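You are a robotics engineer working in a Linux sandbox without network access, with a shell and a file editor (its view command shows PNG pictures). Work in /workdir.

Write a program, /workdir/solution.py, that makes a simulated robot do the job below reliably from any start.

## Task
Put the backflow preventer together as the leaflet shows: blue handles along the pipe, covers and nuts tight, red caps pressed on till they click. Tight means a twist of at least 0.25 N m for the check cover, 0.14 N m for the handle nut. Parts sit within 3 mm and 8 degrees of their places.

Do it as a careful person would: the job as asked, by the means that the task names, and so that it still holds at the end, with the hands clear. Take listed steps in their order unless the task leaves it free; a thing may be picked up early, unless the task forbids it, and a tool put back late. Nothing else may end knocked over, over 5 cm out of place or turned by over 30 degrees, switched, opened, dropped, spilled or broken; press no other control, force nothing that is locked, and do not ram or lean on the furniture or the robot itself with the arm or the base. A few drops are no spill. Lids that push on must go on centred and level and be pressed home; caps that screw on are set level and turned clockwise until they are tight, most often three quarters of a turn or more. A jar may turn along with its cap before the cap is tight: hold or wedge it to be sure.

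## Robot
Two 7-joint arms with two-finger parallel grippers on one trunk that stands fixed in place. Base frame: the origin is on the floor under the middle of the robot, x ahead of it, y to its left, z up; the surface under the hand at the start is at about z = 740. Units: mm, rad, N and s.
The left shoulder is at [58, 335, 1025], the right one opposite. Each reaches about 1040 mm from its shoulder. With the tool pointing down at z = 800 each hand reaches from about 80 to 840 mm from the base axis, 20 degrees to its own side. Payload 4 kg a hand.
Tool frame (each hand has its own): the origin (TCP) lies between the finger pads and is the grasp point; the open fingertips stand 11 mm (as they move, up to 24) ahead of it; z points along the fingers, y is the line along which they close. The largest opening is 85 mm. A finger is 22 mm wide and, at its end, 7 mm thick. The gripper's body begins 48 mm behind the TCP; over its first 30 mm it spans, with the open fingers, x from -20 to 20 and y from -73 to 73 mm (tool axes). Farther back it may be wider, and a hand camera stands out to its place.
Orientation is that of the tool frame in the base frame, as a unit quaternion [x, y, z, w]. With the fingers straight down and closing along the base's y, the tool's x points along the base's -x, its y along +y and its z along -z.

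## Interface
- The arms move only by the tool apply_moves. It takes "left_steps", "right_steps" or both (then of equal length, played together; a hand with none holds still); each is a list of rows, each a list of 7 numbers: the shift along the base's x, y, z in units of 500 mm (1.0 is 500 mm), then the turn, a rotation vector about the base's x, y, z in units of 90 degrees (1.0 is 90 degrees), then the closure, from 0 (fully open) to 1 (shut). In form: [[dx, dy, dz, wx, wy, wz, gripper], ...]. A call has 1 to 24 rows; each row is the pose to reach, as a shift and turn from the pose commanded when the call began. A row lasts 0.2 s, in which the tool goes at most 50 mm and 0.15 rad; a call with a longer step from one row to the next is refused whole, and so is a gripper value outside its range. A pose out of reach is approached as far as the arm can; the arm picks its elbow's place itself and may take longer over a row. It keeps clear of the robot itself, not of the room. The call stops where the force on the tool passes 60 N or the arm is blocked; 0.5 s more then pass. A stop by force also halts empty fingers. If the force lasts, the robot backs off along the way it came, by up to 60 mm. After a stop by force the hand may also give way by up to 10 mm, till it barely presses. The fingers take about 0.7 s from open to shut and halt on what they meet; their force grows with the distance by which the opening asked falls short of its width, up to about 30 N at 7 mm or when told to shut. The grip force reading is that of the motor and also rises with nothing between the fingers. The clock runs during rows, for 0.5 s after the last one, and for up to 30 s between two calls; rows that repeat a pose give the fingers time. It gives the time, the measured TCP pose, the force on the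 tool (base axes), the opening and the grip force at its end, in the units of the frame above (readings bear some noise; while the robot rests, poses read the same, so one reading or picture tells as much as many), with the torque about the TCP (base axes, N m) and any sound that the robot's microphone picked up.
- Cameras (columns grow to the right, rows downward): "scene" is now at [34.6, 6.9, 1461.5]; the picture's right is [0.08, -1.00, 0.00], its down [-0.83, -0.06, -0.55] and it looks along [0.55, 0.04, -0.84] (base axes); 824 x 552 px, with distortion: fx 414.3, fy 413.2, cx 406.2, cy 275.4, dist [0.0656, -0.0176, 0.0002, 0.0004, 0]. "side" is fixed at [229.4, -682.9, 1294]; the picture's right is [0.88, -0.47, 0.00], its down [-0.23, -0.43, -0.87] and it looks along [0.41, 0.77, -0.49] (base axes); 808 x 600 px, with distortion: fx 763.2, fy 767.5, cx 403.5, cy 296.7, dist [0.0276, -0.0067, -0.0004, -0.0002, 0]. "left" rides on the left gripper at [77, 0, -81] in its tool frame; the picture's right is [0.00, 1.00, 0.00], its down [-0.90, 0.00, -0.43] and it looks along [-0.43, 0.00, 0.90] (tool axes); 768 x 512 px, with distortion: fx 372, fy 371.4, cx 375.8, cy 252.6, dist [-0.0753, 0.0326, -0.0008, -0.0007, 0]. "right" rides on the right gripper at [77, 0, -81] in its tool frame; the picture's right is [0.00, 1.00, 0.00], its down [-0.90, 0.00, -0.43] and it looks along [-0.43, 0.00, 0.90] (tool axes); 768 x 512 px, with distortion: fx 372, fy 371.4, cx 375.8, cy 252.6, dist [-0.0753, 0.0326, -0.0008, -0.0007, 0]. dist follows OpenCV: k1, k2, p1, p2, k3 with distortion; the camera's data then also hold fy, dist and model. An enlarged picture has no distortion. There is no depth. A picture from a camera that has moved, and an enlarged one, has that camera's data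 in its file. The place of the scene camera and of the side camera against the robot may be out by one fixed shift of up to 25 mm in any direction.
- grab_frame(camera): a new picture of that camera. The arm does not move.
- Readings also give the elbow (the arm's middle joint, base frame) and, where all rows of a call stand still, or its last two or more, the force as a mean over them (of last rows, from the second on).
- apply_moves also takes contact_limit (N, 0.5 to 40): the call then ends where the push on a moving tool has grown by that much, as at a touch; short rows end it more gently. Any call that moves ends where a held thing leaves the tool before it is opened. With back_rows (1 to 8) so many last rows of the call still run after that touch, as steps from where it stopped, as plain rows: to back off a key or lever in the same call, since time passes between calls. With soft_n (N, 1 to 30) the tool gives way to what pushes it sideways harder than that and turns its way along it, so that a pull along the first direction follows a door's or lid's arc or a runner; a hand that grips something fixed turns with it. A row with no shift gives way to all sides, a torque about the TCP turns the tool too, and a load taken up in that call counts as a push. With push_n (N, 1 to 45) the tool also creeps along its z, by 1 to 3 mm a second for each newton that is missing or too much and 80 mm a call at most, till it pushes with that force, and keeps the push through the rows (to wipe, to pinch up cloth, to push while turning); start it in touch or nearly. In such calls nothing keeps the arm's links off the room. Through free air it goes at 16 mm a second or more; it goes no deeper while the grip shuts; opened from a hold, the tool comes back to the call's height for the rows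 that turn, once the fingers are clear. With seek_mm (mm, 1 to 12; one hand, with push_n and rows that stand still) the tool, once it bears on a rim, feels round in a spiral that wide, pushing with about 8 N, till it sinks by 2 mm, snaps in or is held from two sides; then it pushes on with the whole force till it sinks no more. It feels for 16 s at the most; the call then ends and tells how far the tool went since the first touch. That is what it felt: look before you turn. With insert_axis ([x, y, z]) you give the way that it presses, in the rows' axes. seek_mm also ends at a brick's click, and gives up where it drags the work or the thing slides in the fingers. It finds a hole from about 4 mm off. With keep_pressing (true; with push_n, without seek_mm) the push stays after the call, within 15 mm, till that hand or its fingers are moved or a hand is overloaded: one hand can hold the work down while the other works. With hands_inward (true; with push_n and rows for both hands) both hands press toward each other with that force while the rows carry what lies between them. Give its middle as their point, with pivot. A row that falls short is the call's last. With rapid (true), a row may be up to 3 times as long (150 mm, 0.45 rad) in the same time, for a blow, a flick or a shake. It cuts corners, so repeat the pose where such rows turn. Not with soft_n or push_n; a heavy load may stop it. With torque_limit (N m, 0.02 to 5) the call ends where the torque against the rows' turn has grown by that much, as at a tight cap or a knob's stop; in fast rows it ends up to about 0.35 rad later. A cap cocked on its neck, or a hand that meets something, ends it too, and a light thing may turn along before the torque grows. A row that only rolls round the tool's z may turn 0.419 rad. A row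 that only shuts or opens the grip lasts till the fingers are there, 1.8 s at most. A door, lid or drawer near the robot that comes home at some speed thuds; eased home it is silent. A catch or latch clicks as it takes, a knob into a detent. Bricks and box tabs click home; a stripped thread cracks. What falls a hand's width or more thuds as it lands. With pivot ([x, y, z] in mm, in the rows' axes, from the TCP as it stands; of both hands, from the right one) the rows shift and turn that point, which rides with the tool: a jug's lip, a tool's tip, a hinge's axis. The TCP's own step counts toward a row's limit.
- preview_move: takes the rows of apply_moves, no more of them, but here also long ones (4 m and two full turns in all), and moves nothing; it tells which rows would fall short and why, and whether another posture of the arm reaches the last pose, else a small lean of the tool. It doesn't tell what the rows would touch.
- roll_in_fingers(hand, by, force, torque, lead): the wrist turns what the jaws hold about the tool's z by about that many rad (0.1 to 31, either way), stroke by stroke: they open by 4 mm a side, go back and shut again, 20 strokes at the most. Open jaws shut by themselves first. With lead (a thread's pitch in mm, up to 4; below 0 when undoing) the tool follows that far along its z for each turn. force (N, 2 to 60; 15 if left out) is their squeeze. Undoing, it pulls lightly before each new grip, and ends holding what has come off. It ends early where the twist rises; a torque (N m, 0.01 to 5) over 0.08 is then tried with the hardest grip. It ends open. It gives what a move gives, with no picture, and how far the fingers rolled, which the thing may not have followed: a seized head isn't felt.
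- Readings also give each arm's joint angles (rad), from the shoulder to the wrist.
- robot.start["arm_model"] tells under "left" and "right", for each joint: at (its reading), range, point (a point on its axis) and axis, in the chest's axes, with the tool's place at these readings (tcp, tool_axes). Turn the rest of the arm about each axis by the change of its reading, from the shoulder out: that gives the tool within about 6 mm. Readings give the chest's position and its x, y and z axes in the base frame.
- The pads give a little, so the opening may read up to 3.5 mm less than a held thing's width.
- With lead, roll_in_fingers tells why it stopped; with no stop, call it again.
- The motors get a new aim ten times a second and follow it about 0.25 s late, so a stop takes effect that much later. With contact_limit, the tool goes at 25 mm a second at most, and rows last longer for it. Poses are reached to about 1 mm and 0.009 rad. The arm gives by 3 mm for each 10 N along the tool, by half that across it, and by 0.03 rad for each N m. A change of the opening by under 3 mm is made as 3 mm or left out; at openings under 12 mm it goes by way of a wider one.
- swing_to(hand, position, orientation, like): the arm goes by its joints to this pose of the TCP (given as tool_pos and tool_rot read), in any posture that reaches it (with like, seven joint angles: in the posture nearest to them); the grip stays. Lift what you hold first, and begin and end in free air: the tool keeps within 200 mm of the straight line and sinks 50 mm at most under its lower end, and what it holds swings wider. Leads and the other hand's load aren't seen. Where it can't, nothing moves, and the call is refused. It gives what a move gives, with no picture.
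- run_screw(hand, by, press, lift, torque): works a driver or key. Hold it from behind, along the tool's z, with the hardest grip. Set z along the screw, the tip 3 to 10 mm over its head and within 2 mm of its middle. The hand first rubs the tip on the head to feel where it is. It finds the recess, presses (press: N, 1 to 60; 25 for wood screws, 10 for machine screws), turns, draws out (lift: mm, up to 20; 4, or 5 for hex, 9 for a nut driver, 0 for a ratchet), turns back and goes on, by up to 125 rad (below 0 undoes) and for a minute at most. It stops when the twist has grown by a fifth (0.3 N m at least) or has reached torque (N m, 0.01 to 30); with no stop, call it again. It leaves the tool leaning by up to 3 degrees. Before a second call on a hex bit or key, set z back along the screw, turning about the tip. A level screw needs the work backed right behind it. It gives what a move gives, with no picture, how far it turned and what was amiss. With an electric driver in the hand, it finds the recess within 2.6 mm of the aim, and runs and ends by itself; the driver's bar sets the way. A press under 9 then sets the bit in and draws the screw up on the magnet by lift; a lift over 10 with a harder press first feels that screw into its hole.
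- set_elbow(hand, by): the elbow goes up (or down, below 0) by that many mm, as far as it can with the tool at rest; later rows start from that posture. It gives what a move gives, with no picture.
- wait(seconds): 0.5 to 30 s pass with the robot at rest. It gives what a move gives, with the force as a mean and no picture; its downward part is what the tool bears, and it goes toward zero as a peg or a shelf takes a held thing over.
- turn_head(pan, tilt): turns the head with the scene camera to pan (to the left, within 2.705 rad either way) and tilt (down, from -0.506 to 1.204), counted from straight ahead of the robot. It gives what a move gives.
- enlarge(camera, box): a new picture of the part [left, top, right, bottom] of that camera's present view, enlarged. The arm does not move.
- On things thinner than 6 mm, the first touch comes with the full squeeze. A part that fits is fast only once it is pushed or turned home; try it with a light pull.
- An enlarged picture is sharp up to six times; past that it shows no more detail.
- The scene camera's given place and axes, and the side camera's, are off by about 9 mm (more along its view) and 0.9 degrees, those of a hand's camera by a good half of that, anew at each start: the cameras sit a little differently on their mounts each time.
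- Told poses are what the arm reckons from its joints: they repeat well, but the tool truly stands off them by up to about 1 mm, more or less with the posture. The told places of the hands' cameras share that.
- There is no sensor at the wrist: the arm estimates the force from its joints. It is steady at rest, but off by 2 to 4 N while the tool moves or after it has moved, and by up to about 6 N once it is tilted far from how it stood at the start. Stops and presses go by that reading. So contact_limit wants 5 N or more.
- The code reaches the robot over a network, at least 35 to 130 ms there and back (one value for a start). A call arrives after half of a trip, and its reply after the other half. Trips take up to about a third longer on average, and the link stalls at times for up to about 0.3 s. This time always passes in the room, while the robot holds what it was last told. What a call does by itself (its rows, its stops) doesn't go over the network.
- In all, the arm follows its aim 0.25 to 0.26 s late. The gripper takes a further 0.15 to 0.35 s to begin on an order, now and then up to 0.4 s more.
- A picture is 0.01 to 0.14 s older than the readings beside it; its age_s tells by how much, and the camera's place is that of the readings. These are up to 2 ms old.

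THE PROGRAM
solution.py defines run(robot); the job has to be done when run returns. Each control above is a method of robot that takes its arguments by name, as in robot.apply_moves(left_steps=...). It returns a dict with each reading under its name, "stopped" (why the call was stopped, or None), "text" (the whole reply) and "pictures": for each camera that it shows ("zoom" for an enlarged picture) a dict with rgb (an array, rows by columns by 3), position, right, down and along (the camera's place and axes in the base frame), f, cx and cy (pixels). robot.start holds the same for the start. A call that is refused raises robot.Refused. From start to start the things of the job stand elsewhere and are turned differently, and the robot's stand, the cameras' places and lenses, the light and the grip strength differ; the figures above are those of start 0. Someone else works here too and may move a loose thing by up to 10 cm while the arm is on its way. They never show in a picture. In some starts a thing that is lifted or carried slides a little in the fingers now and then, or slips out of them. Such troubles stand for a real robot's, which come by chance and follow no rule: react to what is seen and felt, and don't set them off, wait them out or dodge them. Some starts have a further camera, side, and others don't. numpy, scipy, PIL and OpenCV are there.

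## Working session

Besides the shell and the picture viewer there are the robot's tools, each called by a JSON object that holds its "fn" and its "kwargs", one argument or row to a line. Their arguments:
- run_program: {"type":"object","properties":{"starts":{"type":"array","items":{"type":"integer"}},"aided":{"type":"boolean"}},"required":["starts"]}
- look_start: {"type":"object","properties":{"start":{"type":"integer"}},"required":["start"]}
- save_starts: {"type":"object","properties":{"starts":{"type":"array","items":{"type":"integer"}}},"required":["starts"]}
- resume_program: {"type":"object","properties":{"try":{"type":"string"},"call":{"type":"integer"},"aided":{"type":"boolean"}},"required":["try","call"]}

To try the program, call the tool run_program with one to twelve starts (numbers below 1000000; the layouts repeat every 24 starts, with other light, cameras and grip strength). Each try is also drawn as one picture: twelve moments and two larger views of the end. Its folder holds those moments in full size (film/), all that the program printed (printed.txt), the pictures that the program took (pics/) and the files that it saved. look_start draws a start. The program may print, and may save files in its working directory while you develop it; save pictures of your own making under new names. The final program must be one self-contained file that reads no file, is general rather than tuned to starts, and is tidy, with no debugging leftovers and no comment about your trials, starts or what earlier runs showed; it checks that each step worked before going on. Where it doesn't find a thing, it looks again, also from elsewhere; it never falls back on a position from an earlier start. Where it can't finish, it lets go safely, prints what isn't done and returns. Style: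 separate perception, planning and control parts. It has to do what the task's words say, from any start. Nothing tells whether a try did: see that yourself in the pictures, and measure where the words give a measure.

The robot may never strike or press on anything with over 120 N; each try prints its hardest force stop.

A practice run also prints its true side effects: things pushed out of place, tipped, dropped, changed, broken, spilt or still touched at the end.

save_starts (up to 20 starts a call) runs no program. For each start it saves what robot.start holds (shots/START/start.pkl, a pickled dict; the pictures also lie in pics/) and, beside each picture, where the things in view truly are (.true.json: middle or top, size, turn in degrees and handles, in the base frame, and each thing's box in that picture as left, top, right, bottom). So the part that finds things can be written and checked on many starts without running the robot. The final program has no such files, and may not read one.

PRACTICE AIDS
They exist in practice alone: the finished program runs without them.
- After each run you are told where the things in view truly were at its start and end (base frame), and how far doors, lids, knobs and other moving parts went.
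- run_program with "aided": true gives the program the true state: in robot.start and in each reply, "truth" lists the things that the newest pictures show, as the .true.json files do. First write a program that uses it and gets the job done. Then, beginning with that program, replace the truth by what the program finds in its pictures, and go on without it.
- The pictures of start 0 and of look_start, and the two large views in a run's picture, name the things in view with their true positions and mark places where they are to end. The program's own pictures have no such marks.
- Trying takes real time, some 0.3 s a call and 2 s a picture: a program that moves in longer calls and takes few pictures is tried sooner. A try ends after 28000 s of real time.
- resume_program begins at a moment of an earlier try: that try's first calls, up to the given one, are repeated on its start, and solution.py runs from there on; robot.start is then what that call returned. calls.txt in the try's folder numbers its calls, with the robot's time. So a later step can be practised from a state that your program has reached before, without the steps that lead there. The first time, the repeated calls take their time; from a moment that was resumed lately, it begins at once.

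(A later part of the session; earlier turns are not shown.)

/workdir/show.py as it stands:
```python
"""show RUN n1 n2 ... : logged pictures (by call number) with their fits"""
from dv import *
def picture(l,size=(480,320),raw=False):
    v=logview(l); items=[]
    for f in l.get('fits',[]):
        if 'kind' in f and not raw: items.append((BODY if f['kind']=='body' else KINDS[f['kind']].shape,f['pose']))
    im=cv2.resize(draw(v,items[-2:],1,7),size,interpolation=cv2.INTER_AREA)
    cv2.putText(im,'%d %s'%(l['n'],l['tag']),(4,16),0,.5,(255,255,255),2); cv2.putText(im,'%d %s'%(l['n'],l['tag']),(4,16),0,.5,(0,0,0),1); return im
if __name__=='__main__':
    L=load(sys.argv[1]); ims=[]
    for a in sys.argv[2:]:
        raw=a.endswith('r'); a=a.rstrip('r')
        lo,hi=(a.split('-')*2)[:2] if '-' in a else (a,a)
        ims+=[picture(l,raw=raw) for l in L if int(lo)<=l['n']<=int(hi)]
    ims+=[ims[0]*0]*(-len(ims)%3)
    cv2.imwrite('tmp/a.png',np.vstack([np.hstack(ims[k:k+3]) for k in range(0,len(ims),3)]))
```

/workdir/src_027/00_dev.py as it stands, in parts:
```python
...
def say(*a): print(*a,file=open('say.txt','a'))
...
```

```bash
cd /workdir && sed -n 573,700p runs/031_start70/say.txt | cut -c1-200 | grep -v "^stock" | sed -n '1,16p;33,75p;96,128p'; python3 t_pinch.py
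```

```text
===== gasket right (-42, 0) [ 662. -235.  759.] 1095.5 real 1331
  .595 1100.2  left_st=20 [399.7, 469.5, 1000.3] F[0.1, 1.4, -0.9] T-0.02 o33.9/0.0 q[-1.0, 1.2, 0.1]
  .596 1103.4  right_s=13 [648.7, -235.8, 856.4] F[-1.4, -0.9, 3.2] T0.03 o39.9/0.1 q[-0.7, 1.2, -0.5]
  .598 1108.8  right_s=23 [655.4, -229.6, 857.2] F[-0.4, -1.5, 1.8] T0.1 o39.9/0.1 q[-1.1, 1.3, 1.5]
inspect gasket [ 660.98 -237.7   760.83] moved [-0.82 -2.22  1.8 ] foot 758.9 tilt 0.0 match 0.63 out 0.74
plan (0,) w 8.8 cost -11.9 lean 36 -> (-42, 0) cost 8.1 drop 0.0 lean 36
  .600 1114.1  right_s=19 [631.4, -207.8, 791.2] F[1.2, -1.3, 3.2] T0.0 o14.7/0.1 q[-0.6, 1.1, -0.7]
last look match 0.60 all 0.62 [ 0.04  0.   -0.13]
  .602 1115.5  right_s=3 [630.6, -209.3, 794.7] F[3.1, -1.2, 1.4] T-0.21 o14.7/0.0 q[-0.7, 1.1, -0.7]
  .603 1117.3  contact=6.0 right_s=6 [638.7, -215.5, 779.4] F[1.8, -0.4, 3.7] T-0.08 o14.7/0.1 q[-0.6, 1.1, -0.7]
  .604 1119.6  contact=5 right_s=10 [638.5, -215.0, 776.9] F[2.3, -1.4, 5.8] T-0.05 o15.3/0.2 q[-0.6, 1.1, -0.7] stopped in row 9 (right hand): TOUCH
  .605 1121.0  right_s=2 [639.4, -215.8, 779.1] F[2.0, 0.5, 5.5] T-0.25 o8.1/31.7 q[-0.6, 1.1, -0.7]
  .606 1122.5  contact=15 right_s=10 [638.5, -216.0, 791.7] F[0.7, -2.1, 0.5] T0.08 o1.5/0.1 q[-0.6, 1.1, -0.7] stopped in row 6 (right hand): the held thing left the tool; the commanded pose is now t
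SETBACK gasket Missing the gasket is not in the hand
  .607 1123.9  right_s=2 [638.4, -216.1, 792.1] F[1.1, -1.7, 0.2] T0.03 o8.7/0.0 q[-0.6, 1.1, -0.7]
  .608 1125.7  right_s=6 [626.0, -203.3, 815.8] F[3.9, -0.2, 0.8] T-0.25 o8.7/0.1 q[-0.7, 1.1, -0.7]
===== gasket right (-42, 0) [ 664. -239.  760.] 1159.5 real 1413
  .635 1175.3  right_s=11 [652.0, -238.4, 857.3] F[0.1, -0.2, 1.6] T-0.1 o39.9/0.1 q[-0.8, 1.3, -0.6]
  .637 1180.1  right_s=20 [659.2, -246.7, 858.6] F[-0.4, -0.9, 1.8] T0.04 o39.9/0.0 q[-0.5, 0.9, -2.3]
inspect gasket [ 662.38 -240.64  761.4 ] moved [-1.63 -1.87  1.55] foot 756.0 tilt 8.8 match 0.66 out 0.73
  .639 1186.0  right_s=23 [659.6, -236.6, 857.5] F[-1.9, -2.5, 2.2] T-0.1 o39.9/0.1 q[-0.9, 1.2, -0.1]
  .640 1189.6  right_s=15 [659.8, -231.6, 858.0] F[-1.1, -2.6, 1.7] T0.01 o39.9/0.1 q[-1.1, 1.4, 1.2]
inspect gasket [ 662.28 -240.53  761.31] moved [-1.73 -1.75  1.46] foot 756.0 tilt 8.7 match 0.61 out 0.75
plan (0,) w 8.8 cost -19.4 lean 9 -> (-42, 0) cost 19.4 drop 14.5 lean 18
  .642 1194.9  right_s=17 [649.4, -219.1, 803.0] F[0.4, -3.0, 1.6] T-0.02 o14.7/0.1 q[-0.8, 1.2, -0.3]
last look match 0.56 all 0.60 [ 0.1   0.01 -0.12]
  .644 1196.3  right_s=3 [649.4, -219.0, 806.3] F[-1.3, -3.1, 1.4] T-0.06 o14.7/0.1 q[-0.8, 1.2, -0.3]
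  .645 1198.1  contact=6.0 right_s=6 [651.0, -221.7, 788.1] F[1.3, -0.9, 4.6] T-0.11 o14.7/0.1 q[-0.8, 1.2, -0.3]
  .646 1200.7  contact=5 right_s=10 [651.4, -221.9, 785.0] F[-0.6, -1.0, 7.9] T-0.14 o14.7/0.4 q[-0.8, 1.1, -0.3]
  .647 1202.2  right_s=2 [652.4, -222.9, 785.3] F[0.6, -0.7, 9.1] T-0.21 o7.5/32.4 q[-0.8, 1.2, -0.3]
  .648 1204.8  contact=15 right_s=10 [651.3, -222.4, 807.7] F[0.9, -2.4, 0.8] T-0.06 o7.5/31.7 q[-0.8, 1.2, -0.3]
load gasket shift [-1.74  1.58  2.99] turn [0.5 1.2 1.9] match 0.39 shift [ 0.46  2.28 -1.06] turn [-3.8  1.1 -0.5] match 0.45
  .650 1208.4  right_s=14 [512.7, 14.7, 881.0] F[0.8, -1.7, 3.3] T0.01 o7.5/32.6 q[-0.9, 1.3, -0.3]
body [-1.13 -1.56 -0.84] [ 0.08 -0.11 -0.5 ] z 739.16 match 0.69
  .652 1209.8  right_s=3 [511.0, 13.8, 875.8] F[1.6, -1.2, 3.9] T0.02 o7.5/32.0 q[-0.9, 1.3, -0.3]
load gasket shift [-0.05  0.05  0.11] turn [-0.3  0.   0.2] match 0.54 shift [-0.    0.74 -1.69] turn [-3.9 -3.7 -0. ] match 0.59
body [-0.31  0.3   0.05] [ 0.25 -0.03  0.11] z 739.21 match 0.70
correct [ 0.11 -0.    0.26] [-0.17  0.27  1.  ]
  .655 1211.3  right_s=3 [511.4, 13.5, 876.2] F[2.0, -1.9, 3.5] T-0.12 o7.5/31.6 q[-0.9, 1.3, -0.3]
  .656 1213.1  contact=6.0 right_s=6 [511.6, 13.9, 866.3] F[0.4, -1.0, 1.6] T-0.05 o7.5/32.3 q[-0.9, 1.3, -0.3]
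lowered short -0.19 [ 0.31 -0.38]
  .657 1214.5  right_s=2 [511.6, 14.0, 866.6] F[0.6, -1.3, 1.9] T-0.04 o17.1/0.1 q[-0.9, 1.3, -0.3]
  .658 1216.3  right_s=6 [505.6, 17.7, 895.3] F[0.7, -1.0, 0.4] T-0.11 o17.1/0.3 q[-1.0, 1.3, -0.3]
  .659 1217.9  right_s=2 [505.6, 17.6, 895.2] F[0.8, -1.0, 0.4] T-0.11 o59.7/0.0 q[-1.0, 1.3, -0.3]
  at place gasket [ 0.35  0.5  -1.83] tilt 1.0 yaw 1 match 0.00 no
  .661 1220.5  right_s=9 [520.6, -2.4, 925.2] F[-0.5, -1.1, 2.7] T0.05 o59.7/0.0 q[-0.9, 1.4, -0.7]
  .663 1225.9  right_s=23 [523.8, 4.6, 925.8] F[1.3, -1.6, 4.4] T-0.17 o59.7/0.0 q[-1.3, 1.5, 1.4]
inspect gasket [531.64   1.89 823.03] moved [-0.37 -0.05 -4.23] foot 821.1 tilt 0.0 match 0.00 out 0.00
  .665 1231.7  right_s=23 [529.7, -2.3, 925.8] F[0.4, -1.1, 1.1] T-0.1 o59.7/0.0 q[-0.9, 1.2, -1.0]
  .666 1235.3  right_s=15 [533.4, -6.7, 925.3] F[1.1, -2.1, 4.6] T-0.11 o59.7/0.1 q[-0.7, 1.1, -2.1] heard: thud
inspect gasket [531.92   1.32 822.85] moved [-0.09 -0.62 -4.41] foot 820.9 tilt 0.0 match 0.00 out 0.00
  at place gasket [-0.36 -0.36 -1.5 ] tilt 0.6 yaw -1 match 0.00 no
  at place gasket [-0.4  -0.47 -1.41] tilt 0.0 yaw -33 match 0.00 no
SETBACK gasket Missing the gasket is not seen at its place
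  .668 1239.9  right_s=16 [399.5, -450.3, 1000.2] F[0.8, -2.3, 0.8] T-0.18 o59.7/0.1 q[-1.3, 1.3, -0.2]
  .669 1242.1  left_st=8 [409.9, 300.1, 1009.3] F[0.8, 2.3, -1.1] T-0.06 o0.0/29.6 q[-1.2, 1.1, -0.4]
  .671 1244.0  left_st=6 [535.1, 300.1, 1009.8] F[-1.0, 1.6, -0.7] T0.03 o0.0/29.8 q[-1.0, 0.9, -0.5]
  .673 1246.2  left_st=7 [694.7, 300.2, 1009.7] F[-1.1, 1.2, 0.7] T-0.09 o0.0/29.6 q[-0.9, 0.9, -0.6]
  .675 1248.7  left_st=9 [695.3, 520.1, 1010.2] F[-1.0, 1.8, 0.7] T0.01 o0.0/29.8 q[-1.0, 0.9, -0.1]
  .701 1305.9  right_s=17 [400.3, -449.4, 1000.2] F[-1.5, -1.7, 2.8] T-0.14 o0.0/29.7 q[-1.3, 1.3, -0.2]
  .702 1309.3  left_st=14 [654.1, 232.1, 858.9] F[-0.1, 3.2, -0.4] T0.12 o39.9/0.0 q[-0.8, 1.3, -0.6]
  .704 1314.8  left_st=23 [660.6, 225.9, 859.8] F[-0.8, 2.2, 0.6] T0.15 o39.9/0.0 q[-1.1, 1.3, 1.5]
inspect gasket [665.27 229.79 760.62] moved [-1.48 -2.12 -0.67] foot 758.7 tilt 0.0 match 0.64 out 0.74
plan (3.141592653589793,) w 8.8 cost -11.9 lean 36 -> (-42, 0) cost 8.1 drop 0.0 lean 36
  .706 1319.9  left_st=17 [628.3, 209.2, 791.5] F[-0.6, 3.6, 0.4] T-0.26 o14.7/0.1 q[-0.8, 1.1, -0.7]
last look match 0.58 all 0.62 [0.07 0.   0.02]
  .708 1321.3  left_st=3 [628.7, 209.7, 793.8] F[-0.9, 3.8, 0.7] T-0.29 o14.7/0.1 q[-0.8, 1.1, -0.7]
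  .709 1323.1  contact=6.0 left_st=6 [637.4, 214.4, 779.8] F[-0.5, 2.8, 0.6] T-0.11 o14.7/0.0 q[-0.8, 1.1, -0.7]
  .710 1325.8  contact=5 left_st=10 [637.2, 214.4, 776.4] F[-1.2, 2.8, 1.5] T-0.06 o14.7/0.1 q[-0.8, 1.1, -0.7] stopped in row 10 (left hand): TOUCH
  .711 1327.2  left_st=2 [638.3, 214.9, 778.8] F[-1.1, 2.8, 4.9] T-0.17 o7.5/33.2 q[-0.8, 1.1, -0.7]
  .712 1329.8  contact=15 left_st=10 [637.5, 214.4, 801.4] F[-2.2, 1.7, 0.7] T-0.18 o7.5/33.0 q[-0.8, 1.1, -0.6]
load gasket shift [ 0.36 -0.58  0.17] turn [-2.4 -0.4  1.8] match 0.50
  .714 1333.3  left_st=14 [505.9, -14.5, 876.1] F[-2.0, 3.6, -0.6] T-0.37 o7.5/33.0 q[-0.9, 1.5, -0.8]
body [-0.18 -1.72 -0.65] [0.04 0.01 0.23] z 739.31 match 0.69
  .716 1334.7  left_st=3 [506.1, -15.5, 871.8] F[-2.1, 2.9, 0.0] T-0.23 o7.5/33.0 q[-0.9, 1.5, -0.8]
load gasket shift [ 0.43 -0.5   0.19] turn [-2.6 -0.1  1.8] match 0.57
body [-0.42  0.21  0.04] [ 0.02  0.01 -0.04] z 739.35 match 0.71
correct [-0.97 -0.51  0.04] [0.45 0.   0.16]
  .719 1336.3  left_st=3 [504.7, -16.1, 871.9] F[-2.3, 3.1, 0.5] T-0.36 o7.5/33.1 q[-0.9, 1.5, -0.8]
  .720 1339.7  contact=6.0 left_st=14 [504.8, -16.8, 848.2] F[-1.5, 1.0, 4.2] T-0.32 o7.5/32.4 q[-0.8, 1.5, -0.8]
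lowered short 0.46 [-0.65 -0.55]
  .721 1341.1  left_st=2 [504.7, -16.7, 846.0] F[-1.3, 2.4, 0.2] T-0.44 o17.1/0.0 q[-0.8, 1.5, -0.8]
  .722 1342.9  left_st=6 [488.6, -26.4, 869.7] F[-0.7, 2.6, -0.7] T-0.27 o17.1/0.1 q[-0.9, 1.5, -0.8]
  .723 1344.7  left_st=2 [488.6, -26.3, 869.5] F[-0.7, 2.6, -0.8] T-0.26 o60.3/0.2 q[-0.9, 1.5, -0.8]
  at place gasket [-0.64 -0.48  0.67] tilt 0.2 yaw -1 match 0.66 HOME
  .725 1348.1  left_st=13 [520.2, 1.1, 925.3] F[0.0, 2.5, -0.3] T0.07 o60.3/0.1 q[-1.1, 1.4, -1.1]
  .727 1353.4  left_st=23 [525.5, -4.0, 925.0] F[-0.6, 2.1, -1.1] T-0.04 o60.3/0.1 q[-1.3, 1.6, 1.1]
inspect gasket [531.73   0.77 824.7 ] moved [-0.64 -0.5  -2.71] foot 822.7 tilt 0.0 match 0.80 out 0.49
  at place gasket [-0.71 -0.06  0.25] tilt 0.2 yaw 0 match 0.80 HOME
  at place gasket [-0.81 -0.08  0.29] tilt 0.0 yaw -34 match 0.80 HOME
031_70 l dir -151 q7 -0.7 z 776.4 778.8 r 32.0 30.8 31.7 Fz  1.5  4.9 Fr -0.4 o 7.5/33 -> 7.5 T 
026_64 l dir -150 q7 -0.2 z 776.3 778.6 r 31.1 30.0 31.5 Fz  3.6  5.8 Fr -0.3 o 8.0/23 -> 7.7 - 
024_39 l dir -148 q7 -0.5 z 776.6 778.6 r 31.8 29.8 31.6 Fz  4.7  7.5 Fr -1.8 o 7.6/19 -> 7.6 - 
031_88 l dir -135 q7  0.1 z 776.0 778.5 r 31.7 30.3 31.5 Fz  6.4  8.1 Fr  0.0 o 8.1/32 -> 8.1 - 
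024_33 l dir -134 q7 -0.4 z 775.9 778.3 r 31.4 30.2 31.6 Fz  3.5  7.9 Fr -0.3 o 7.6/22 -> 7.6 - 
031_79 l dir -134 q7 -0.8 z 775.9 778.2 r 31.9 30.7 31.3 Fz  4.0  6.0 Fr -2.5 o 8.1/39 -> 8.1 T 
031_83 l dir -134 q7 -0.4 z 776.5 778.9 r 31.1 30.6 30.9 Fz  1.1  4.3 Fr  1.8 o 8.1/34 -> 8.1 T 
026_55 l dir -132 q7 -0.8 z 776.2 778.9 r 32.1 30.7 31.4 Fz  4.1  5.9 Fr -1.6 o 8.1/25 -> 8.1 - 
026_56 l dir -131 q7 -0.3 z 776.0 778.4 r 31.6 30.8 31.7 Fz  5.3  7.1 Fr -1.3 o 8.0/19 -> 8.0 - 
026_48 l dir -121 q7 -0.3 z 776.2 778.5 r 32.6 30.4 31.8 Fz  2.6  7.8 Fr  0.8 o 7.6/22 -> 7.6 - 
026_66 l dir -119 q7 -0.3 z 776.9 779.1 r 32.3 31.3 32.5 Fz  2.9  5.5 Fr -2.9 o 7.6/29 -> 7.6 T DROP
031_73 l dir -119 q7 -0.4 z 775.4 777.7 r 31.5 29.7 31.8 Fz  3.4  7.1 Fr -3.6 o 7.9/22 -> 7.9 - 
031_76 l dir -119 q7 -0.1 z 776.1 778.0 r 32.4 30.4 32.0 Fz  0.7  3.5 Fr -1.0 o 8.0/13 -> 7.7 T 
023_26 l dir -101 q7  0.5 z 776.1 778.4 r 31.8 30.1 31.9 Fz  5.1  7.6 Fr  1.4 o 7.6/25 -> 7.6 - 
026_67 l dir  -85 q7 -0.6 z 776.5 778.7 r 32.3 30.7 31.5 Fz  2.8  4.6 Fr -0.9 o 7.7/31 -> 7.7 - 
024_42 l dir   90 q7  0.1 z 776.6 778.7 r 31.8 30.0 31.5 Fz  4.0  6.2 Fr -2.9 o 7.9/18 -> 1.9 - DROP
026_56 l dir  103 q7  0.7 z 775.8 778.1 r 31.0 30.0 30.8 Fz  6.0  7.6 Fr -0.3 o 7.7/20 -> 7.7 - 
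031_90 l dir  116 q7 -0.0 z 775.9 778.0 r 32.1 30.6 32.1 Fz  6.2  8.4 Fr -0.4 o 8.0/34 -> 8.0 - 
024_46 l dir  132 q7 -1.0 z 776.8 779.2 r 31.5 30.2 32.4 Fz  2.9  7.1 Fr -2.1 o 8.0/36 -> 8.0 - 
023_29 l dir  133 q7 -0.2 z 776.1 778.2 r 31.6 31.1 31.7 Fz -0.1  5.7 Fr  1.2 o 8.1/33 -> 8.1 T 
031_86 l dir  133 q7  0.9 z 776.2 778.4 r 31.9 30.7 31.6 Fz  6.9  9.9 Fr  1.5 o 7.7/31 -> 7.7 - 
023_25 l dir  135 q7 -0.2 z 776.6 778.8 r 32.1 30.5 32.0 Fz  2.7  5.6 Fr -1.2 o 8.0/17 -> 5.5 - SWUNG
024_39 r dir -136 q7  0.0 z 776.9 779.4 r 31.3 30.6 31.0 Fz  4.0  6.8 Fr  0.1 o 7.9/31 -> 7.9 - 
026_55 r dir -136 q7  0.1 z 776.5 778.8 r 31.6 30.9 31.5 Fz  1.7  3.7 Fr -0.5 o 8.1/18 -> 8.1 T 
024_33 r dir -135 q7 -0.1 z 776.2 778.6 r 32.2 30.7 31.5 Fz  3.4  8.3 Fr  0.6 o 7.9/37 -> 7.9 - 
026_64 r dir -135 q7 -0.0 z 775.7 778.2 r 30.9 29.7 31.4 Fz  3.6  5.6 Fr  1.3 o 8.0/20 -> 8.0 - 
026_62 r dir -134 q7 -1.5 z 776.3 778.3 r 31.7 30.3 31.7 Fz  5.9  9.6 Fr -0.5 o 7.9/25 -> 7.9 - 
031_83 r dir -134 q7 -0.1 z 776.9 779.1 r 31.5 30.6 31.5 Fz  5.6  8.0 Fr -1.9 o 8.1/33 -> 2.0 - DROP
024_46 r dir -133 q7 -0.9 z 775.8 778.2 r 31.7 29.8 31.3 Fz  4.7  6.2 Fr -0.8 o 7.6/35 -> 7.6 - 
023_26 r dir -119 q7 -0.3 z 776.1 778.4 r 31.8 30.5 31.8 Fz  3.3  5.5 Fr  0.9 o 7.6/24 -> 7.6 - 
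031_76 r dir  -57 q7  0.6 z 775.2 777.4 r 32.0 29.9 31.5 Fz  5.6  6.7 Fr -2.0 o 7.7/21 -> 7.7 - 
026_48 r dir  104 q7 -0.5 z 776.5 778.9 r 31.6 30.5 31.8 Fz  2.7  5.1 Fr  0.4 o 7.6/23 -> 7.6 - 
031_79 r dir  119 q7 -0.9 z 776.0 778.2 r 32.1 30.7 31.7 Fz  4.8  9.3 Fr -0.2 o 7.8/40 -> 7.8 - 
031_90 r dir  129 q7 -0.7 z 776.3 779.0 r 31.8 31.2 31.6 Fz  3.6  7.9 Fr -1.4 o 7.7/30 -> 4.5 T SWUNG
031_73 r dir  132 q7 -0.8 z 776.7 779.3 r 32.0 30.7 31.6 Fz  4.6  7.0 Fr  0.9 o 7.9/37 -> 7.9 - DROP
031_70 r dir  135 q7 -0.7 z 776.9 779.1 r 31.9 30.7 31.2 Fz  5.8  5.5 Fr -1.0 o 8.1/32 -> 1.5 T DROP
026_66 r dir  136 q7 -0.7 z 776.9 778.9 r 32.2 30.9 32.4 Fz  2.4  6.5 Fr -0.5 o 8.1/27 -> 8.1 T 
031_86 r dir  136 q7 -0.7 z 775.7 778.1 r 32.0 30.8 31.1 Fz  4.4  6.8 Fr  0.8 o 7.9/10 -> 7.9 - 
031_88 r dir  136 q7 -0.5 z 776.2 778.5 r 32.1 30.5 31.9 Fz  2.8  6.0 Fr -3.1 o 8.1/35 -> 8.1 - 
026_52 r dir  146 q7 -0.8 z 776.1 778.7 r 32.0 30.6 32.1 Fz  2.5  6.6 Fr -0.2 o 7.1/25 -> 7.1 - 
023_25 r dir  148 q7 -0.8 z 775.7 778.0 r 31.8 31.0 31.7 Fz  3.9  6.3 Fr  2.9 o 7.5/27 -> 7.5 - 
026_67 r dir  148 q7 -0.8 z 775.8 778.4 r 31.9 30.8 32.1 Fz  1.8  5.2 Fr  0.3 o 7.7/32 -> 7.7 - 
023_29 r dir  149 q7 -0.8 z 776.6 779.0 r 31.3 30.9 31.4 Fz  0.4  2.1 Fr  0.9 o 7.5/36 -> 7.5 T 
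```

```bash
cd /workdir && rm -f tmp/a.png; python3 show.py 031_start70 649r 653r 660r 662r 664r 667r; cp tmp/a.png tmp/b.png; rm tmp/a.png; grep -n "^  \.4[34][0-9] " runs/031_start73/say.txt | cut -c1-190; python3 show.py 031_start73 430-452r
```

```text
420:  .430 764.3  contact=6.0 right_s=6 [578.0, -169.3, 777.7] F[0.5, 1.7, 0.5] T0.02 o14.8/0.0 q[-0.5, 0.8, -1.0]
421:  .431 766.8  contact=5 right_s=10 [578.8, -169.1, 774.7] F[-0.1, 1.5, 1.7] T0.03 o14.8/0.1 q[-0.5, 0.8, -1.0] stopped in row 10 (right hand): TOUCH
422:  .432 768.2  right_s=2 [578.7, -169.1, 774.6] F[-0.1, 1.6, 0.5] T0.03 o7.6/37.7 q[-0.5, 0.8, -1.0]
423:  .433 771.3  contact=15 right_s=10 [579.3, -169.0, 799.5] F[-1.4, 0.9, 0.6] T-0.02 o7.6/24.0 q[-0.5, 0.8, -0.9]
425:  .435 774.6  right_s=13 [515.3, 51.6, 880.4] F[0.2, 1.5, 0.1] T0.11 o7.6/23.6 q[-0.8, 1.1, -0.5]
427:  .437 776.0  right_s=3 [516.6, 51.0, 875.7] F[-0.3, 1.3, 0.3] T0.16 o7.6/23.8 q[-0.8, 1.1, -0.5]
431:  .440 777.6  right_s=3 [517.4, 50.4, 876.1] F[0.0, 1.4, 0.8] T0.09 o7.6/23.8 q[-0.9, 1.1, -0.5]
432:  .441 779.4  contact=6.0 right_s=6 [517.5, 51.1, 867.0] F[-0.7, 0.7, 1.6] T0.13 o7.6/23.6 q[-0.9, 1.1, -0.5]
434:  .442 780.9  right_s=2 [517.6, 51.1, 867.1] F[0.0, 1.3, 1.3] T0.11 o17.3/0.0 q[-0.9, 1.1, -0.5]
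435:  .443 782.7  right_s=6 [522.6, 42.6, 895.5] F[-0.3, 1.5, 0.0] T-0.06 o17.3/0.0 q[-0.9, 1.2, -0.4]
436:  .444 784.3  right_s=2 [522.6, 42.6, 895.3] F[-0.3, 1.5, 0.0] T-0.07 o59.9/0.1 q[-0.9, 1.2, -0.4]
438:  .446 786.1  right_s=5 [495.4, 70.3, 925.5] F[0.3, 0.5, 0.6] T0.11 o59.9/0.0 q[-0.7, 1.4, -0.7]
439:  .448 791.4  right_s=23 [498.8, 77.2, 926.1] F[-0.6, 0.7, 1.0] T-0.02 o59.9/0.0 q[-1.1, 1.4, 1.4]
```

View /workdir/tmp/b.png

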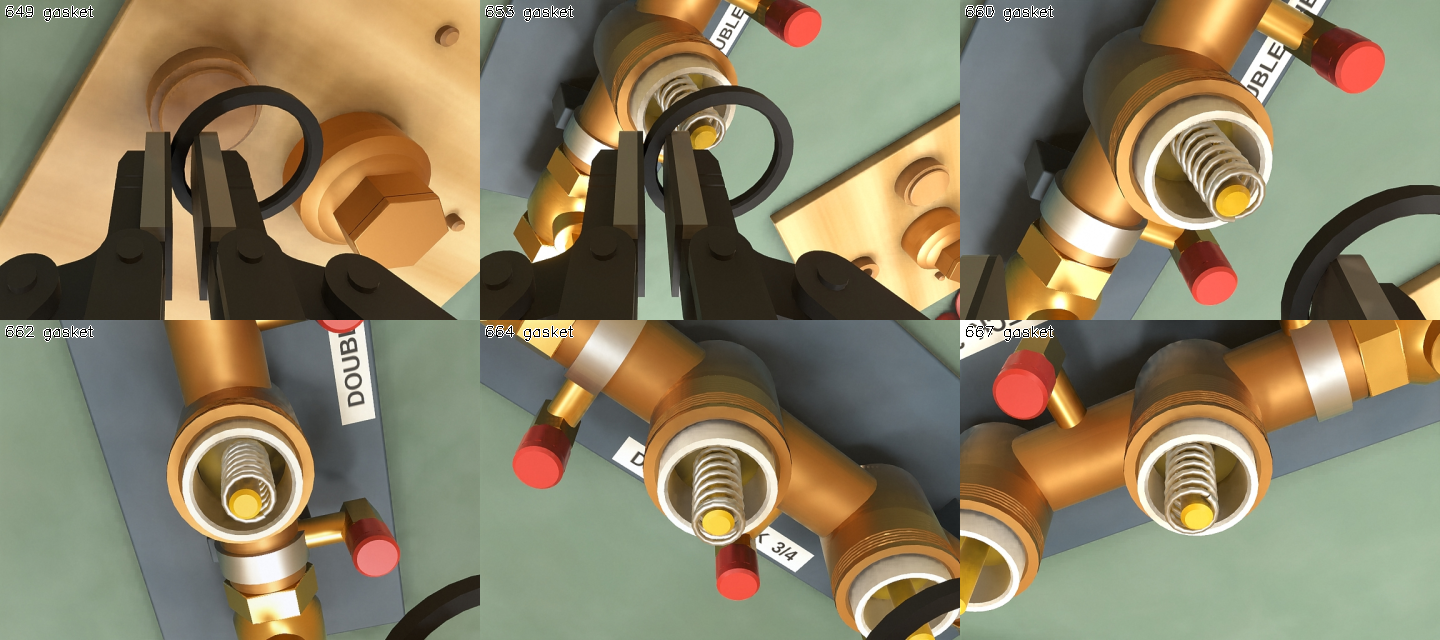

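View /workdir/tmp/a.png

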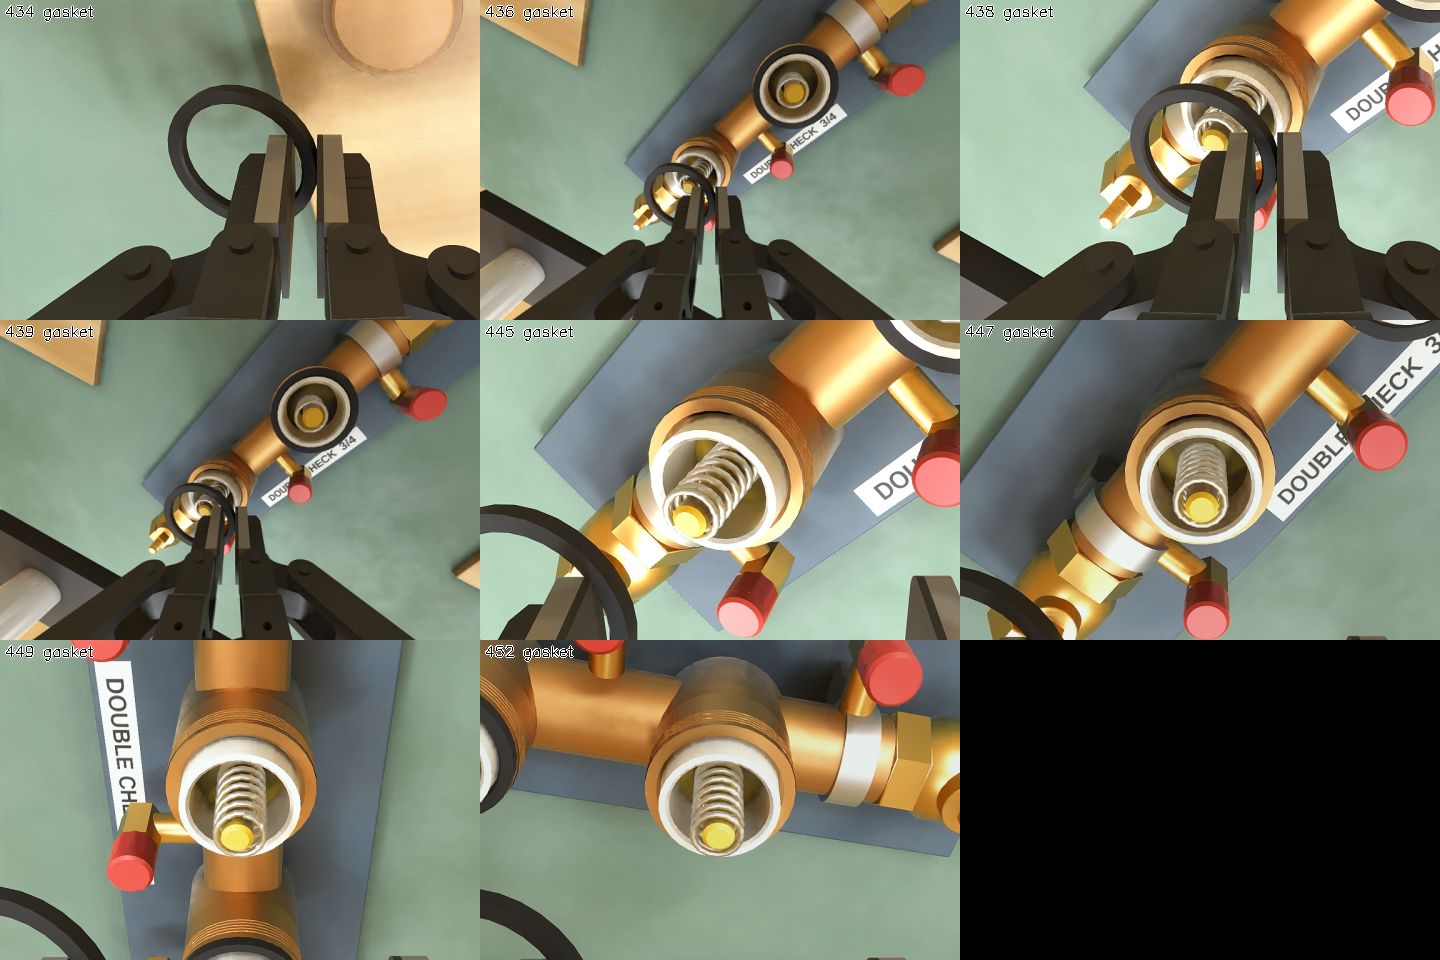

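```bash
cd /workdir && cat > t_cling.py <<'E'
import re,glob
for f in sorted(glob.glob('runs/0[12][0-9]_*/say.txt')+glob.glob('runs/03[0-9]_*/say.txt')):
    t=open(f,errors='ignore').read()
    for b in t.split('===== ')[1:]:
        if not b.startswith('gasket'): continue
        m=re.search(r'plan (.*?) w ([\d.]+) cost \S+ lean (\d+) -> (.*?) cost \S+ drop ([\d.]+) lean (\d+)',b)
        if not m or (m.group(2)=='8.8' and m.group(3)=='36' and m.group(6)=='36'): continue
        at=re.findall(r'at place gasket (\[.*?\]) tilt ([\d.]+) yaw \S+ match ([\d.]+) (\w+)',b)
        print(f[5:-8],m.group(2),'lean',m.group(3),'->',m.group(4),'drop',m.group(5),'lean',m.group(6),at[:1],at[-1:],re.findall('SETBACK.*',b)[:1])
E
python3 t_cling.py | cut -c1-260; grep -c . runs/02[789]_start66/say.txt runs/030_start66/say.txt; grep -h "plan\|at place\|SETBACK\|load gasket" runs/02[89]_start66/say.txt runs/030_start66/say.txt | cut -c1-170 | head -50
```

```text
026_start52 45.2 lean 22 -> (42, 0) drop 0.0 lean 0 [('[-0.84  0.2  -3.12]', '0.9', '0.61', 'no')] [('[-3.83 -7.86  4.61]', '38.3', '0.61', 'no')] ['SETBACK gasket Missing the gasket has slipped from the hand']
026_start62 45.2 lean 23 -> (42, 0) drop 0.0 lean 0 [('[ 0.45  0.55 -0.43]', '1.5', '0.48', 'HOME')] [('[-5.69 -6.01  6.16]', '36.7', '0.53', 'no')] ['SETBACK gasket Missing the gasket has slipped from the hand']
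027_start66 45.2 lean 23 -> [ 512. -182.  749.] drop 0.0 lean 0 [] [] ['SETBACK gasket Missing the gasket is not in the hand']
027_start66 45.2 lean 15 -> [524. 462. 749.] drop 0.3 lean 10 [] [] ['SETBACK gasket Missing stopped in row 17 (left hand): the held thing left the tool; the commanded pose is now the measured one']
027_start66 45.2 lean 11 -> [ 524. -170.  749.] drop 0.0 lean 0 [] [] []
027_start66 8.8 lean 30 -> (42, 0) drop 0.0 lean 30 [('[ 0.43  0.18 -1.98]', '0.5', '0.58', 'HOME')] [('[-5.54 11.51  8.33]', '7.9', '0.52', 'no')] ['SETBACK gasket Setback the gasket does not go in']
027_start66 45.2 lean 8 -> [536. 462. 749.] drop 0.0 lean 0 [] [] ['SETBACK gasket Missing the gasket is not in the hand']
027_start66 45.2 lean 21 -> [ 508. -216.  749.] drop 0.0 lean 0 [] [] ['SETBACK gasket Missing the gasket is not in the hand']
027_start66 8.8 lean 33 -> (42, 0) drop 0.0 lean 30 [] [] ['SETBACK gasket Setback the fingers did not close on the gasket as planned']
027_start66 45.2 lean 12 -> [ 510. -218.  749.] drop 1.6 lean 10 [] [] ['SETBACK gasket Missing the gasket is not in the hand']
027_start66 45.2 lean 10 -> [ 508. -218.  749.] drop 3.3 lean 20 [] [] ['SETBACK gasket Missing the gasket is not in the hand']
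027_start66 45.2 lean 40 -> [ 212. -112.  749.] drop 3.3 lean 20 [] [] ['SETBACK gasket Missing the gasket is not in the hand']
027_start66 45.2 lean 16 -> [ 560. -172.  749.] drop 1.6 lean 10 [] [] ['SETBACK gasket Missing the gasket is not in the hand']
027_start66 45.2 lean 0 -> [ 512. -206.  749.] drop 0.0 lean 0 [] [] []
027_start66 8.8 lean 30 -> (42, 0) drop 0.0 lean 30 [('[ 0.61 -0.05 -2.07]', '0.6', '0.45', 'HOME')] [('[-1.45  9.94  6.29]', '23.8', '0.53', 'no')] ['SETBACK gasket Setback the gasket does not go in']
028_start66 45.2 lean 23 -> [420. 240. 740.] drop 0.0 lean 0 [] [] ['SETBACK gasket Missing the gasket is not in the hand']
028_start66 45.2 lean 3 -> [420. 240. 740.] drop 3.3 lean 20 [] [] []
028_start66 8.8 lean 0 -> (-42, 0) drop 18.1 lean 0 [('[-0.04  0.26 -1.87]', '2.0', '0.39', 'HOME')] [('[0.34 0.73 1.54]', '0.0', '0.61', 'HOME')] []
028_start66 8.8 lean 0 -> (42, 0) drop 18.1 lean 0 [('[-0.09  0.12 -2.11]', '3.1', '0.33', 'no')] [('[0.23 1.25 0.96]', '0.0', '0.74', 'HOME')] []
029_start66 8.8 lean 5 -> (-42, 0) drop 14.5 lean 18 [('[-0.9  -0.47 -1.39]', '1.3', '0.53', 'HOME')] [('[-3.2  -9.18  6.62]', '25.6', '0.53', 'no')] []
029_start66 8.8 lean 43 -> (-42, 0) drop 14.5 lean 18 [] [] ['SETBACK gasket Setback the fingers did not close on the gasket as planned']
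029_start66 45.2 lean 0 -> [620. -40. 740.] drop 0.0 lean 0 [] [] ['SETBACK gasket Missing the gasket is not in the hand']
030_start66 8.8 lean 5 -> (-42, 0) drop 14.5 lean 18 [('[-0.45 -0.01 -2.02]', '2.5', '0.36', 'no')] [('[-0.36  0.78  1.  ]', '0.0', '0.73', 'HOME')] []
031_start70 8.8 lean 9 -> (-42, 0) drop 14.5 lean 18 [('[ 0.35  0.5  -1.83]', '1.0', '0.00', 'no')] [('[-1.54 -0.64 -2.26]', '0.0', '0.00', 'no')] ['SETBACK gasket Missing the gasket is not seen at its place']
031_start73 8.8 lean 5 -> (-42, 0) drop 14.5 lean 18 [('[ 0.9   0.24 -1.7 ]', '1.0', '0.00', 'no')] [('[ 0.28 -0.22 -1.34]', '0.0', '0.00', 'no')] ['SETBACK gasket Missing the gasket is not seen at its place']
031_start73 8.8 lean 0 -> (-42, 0) drop 18.1 lean 0 [('[-0.5   0.63 -2.29]', '2.3', '0.29', 'no')] [('[ 0.13 -0.04  1.39]', '0.0', '0.73', 'HOME')] []
031_start83 8.8 lean 4 -> (-42, 0) drop 14.5 lean 18 [('[-0.13  0.75 -2.4 ]', '4.8', '0.33', 'no')] [('[ 0.61 -0.06  0.99]', '0.0', '0.78', 'HOME')] []
031_start90 8.8 lean 18 -> (42, 0) drop 14.5 lean 18 [('[-0.26 -0.8  -0.2 ]', '3.9', '0.40', 'HOME')] [('[-0.16 -0.74  0.85]', '0.0', '0.68', 'HOME')] []
runs/027_start66/say.txt:536
runs/028_start66/say.txt:218
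runs/029_start66/say.txt:554
runs/030_start66/say.txt:139
plan (0, 3.1, 2) w 45.2 cost 11.1 lean 23 -> [420. 240. 740.] cost 2.1 drop 0.0 lean 0
SETBACK gasket Missing the gasket is not in the hand
plan (-20, 3.1, 2) w 45.2 cost 8.0 lean 3 -> [420. 240. 740.] cost 8.4 drop 3.3 lean 20
plan () w 8.8 cost 0.0 lean 0 -> (-42, 0) cost 21.7 drop 18.1 lean 0
load gasket shift [ 0.45  0.39 -0.31] turn [-0.7 -1.3  0.8] match 0.53
load gasket shift [ 0.58  0.4  -0.49] turn [-0.7 -0.9  0.3] match 0.53
  at place gasket [-0.04  0.26 -1.87] tilt 2.0 yaw -1 match 0.39 HOME
  at place gasket [ 0.43  0.32 -4.13] tilt 1.6 yaw 0 match 0.44 no
  at place gasket [-0.29 -1.15  6.88] tilt 15.5 yaw 164 match 0.53 no
  at place gasket [0.56 0.63 0.93] tilt 1.1 yaw -0 match 0.54 HOME
  at place gasket [0.19 0.58 1.7 ] tilt 1.2 yaw 1 match 0.59 HOME
  at place gasket [0.34 0.73 1.54] tilt 0.0 yaw 163 match 0.61 HOME
plan () w 8.8 cost 8.2 lean 36 -> (42, 0) cost 8.7 drop 0.6 lean 36
load gasket shift [0.32 0.64 0.1 ] turn [ 2.   0.1 -0.5] match 0.51
SETBACK gasket Setback TEST lay down
plan () w 8.8 cost 0.0 lean 0 -> (42, 0) cost 21.7 drop 18.1 lean 0
load gasket shift [0.13 1.17 0.37] turn [-0.7 -1.4 -0.6] match 0.51
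load gasket shift [0.15 1.16 0.31] turn [-0.6 -1.5 -0.2] match 0.47
  at place gasket [-0.09  0.12 -2.11] tilt 3.1 yaw 2 match 0.33 no
  at place gasket [-0.16  0.48 -3.12] tilt 2.0 yaw 1 match 0.43 no
  at place gasket [ 0.77 -0.62  6.8 ] tilt 15.5 yaw 169 match 0.58 no
  at place gasket [0.19 1.11 0.66] tilt 0.5 yaw 1 match 0.68 HOME
  at place gasket [0.21 1.04 0.96] tilt 0.2 yaw 0 match 0.74 HOME
  at place gasket [0.23 1.25 0.96] tilt 0.0 yaw 167 match 0.74 HOME
plan (0,) w 8.8 cost -19.7 lean 5 -> (-42, 0) cost 19.4 drop 14.5 lean 18
load gasket shift [ 0.31  0.95 -0.41] turn [-1.6 -1.7 -0.5] match 0.51
load gasket shift [ 0.47  0.96 -0.72] turn [-1.5 -1.3 -0.7] match 0.54
  at place gasket [-0.9  -0.47 -1.39] tilt 1.3 yaw -1 match 0.53 HOME
  at place gasket [ 0.52 -0.17 -0.72] tilt 0.5 yaw -0 match 0.50 HOME
  at place gasket [-2.39 -7.11  5.16] tilt 25.9 yaw 162 match 0.49 no
  at place gasket [ 0.23  0.54 -1.48] tilt 0.9 yaw 1 match 0.34 no
  at place gasket [-0.31 -0.24 -1.61] tilt 0.5 yaw 1 match 0.53 HOME
  at place gasket [-3.7  -7.78  5.95] tilt 30.0 yaw 166 match 0.56 no
  at place gasket [ 0.08  0.86 -1.33] tilt 1.4 yaw -2 match 0.31 no
  at place gasket [ 0.01  0.02 -1.53] tilt 1.6 yaw -1 match 0.44 HOME
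  at place gasket [-3.77 -7.69  5.78] tilt 30.3 yaw 165 match 0.57 no
  at place gasket [ 0.24  0.66 -1.89] tilt 2.3 yaw -1 match 0.35 no
  at place gasket [ 0.25 -0.25 -0.95] tilt 0.6 yaw -2 match 0.48 HOME
  at place gasket [-3.91 -8.67  6.37] tilt 27.0 yaw 168 match 0.55 no
  at place gasket [ 0.35  0.48 -1.47] tilt 1.8 yaw -0 match 0.42 HOME
  at place gasket [ 0.   -0.07 -1.79] tilt 1.6 yaw 0 match 0.45 HOME
  at place gasket [-3.4  -8.81  6.28] tilt 28.3 yaw 165 match 0.55 no
  at place gasket [ 0.35  0.56 -2.04] tilt 2.2 yaw 0 match 0.39 HOME
  at place gasket [ 0.16 -0.06 -1.61] tilt 1.3 yaw -1 match 0.49 HOME
  at place gasket [-3.2  -9.18  6.62] tilt 25.6 yaw 169 match 0.53 no
plan (0,) w 8.8 cost 13.0 lean 43 -> (-42, 0) cost 19.4 drop 14.5 lean 18
SETBACK gasket Setback the fingers did not close on the gasket as planned
plan (0, 3.1, 2) w 45.2 cost 7.1 lean 0 -> [620. -40. 740.] cost 1.7 drop 0.0 lean 0
SETBACK gasket Missing the gasket is not in the hand
plan (0,) w 8.8 cost -11.8 lean 36 -> (42, 0) cost 8.0 drop 0.0 lean 36
```

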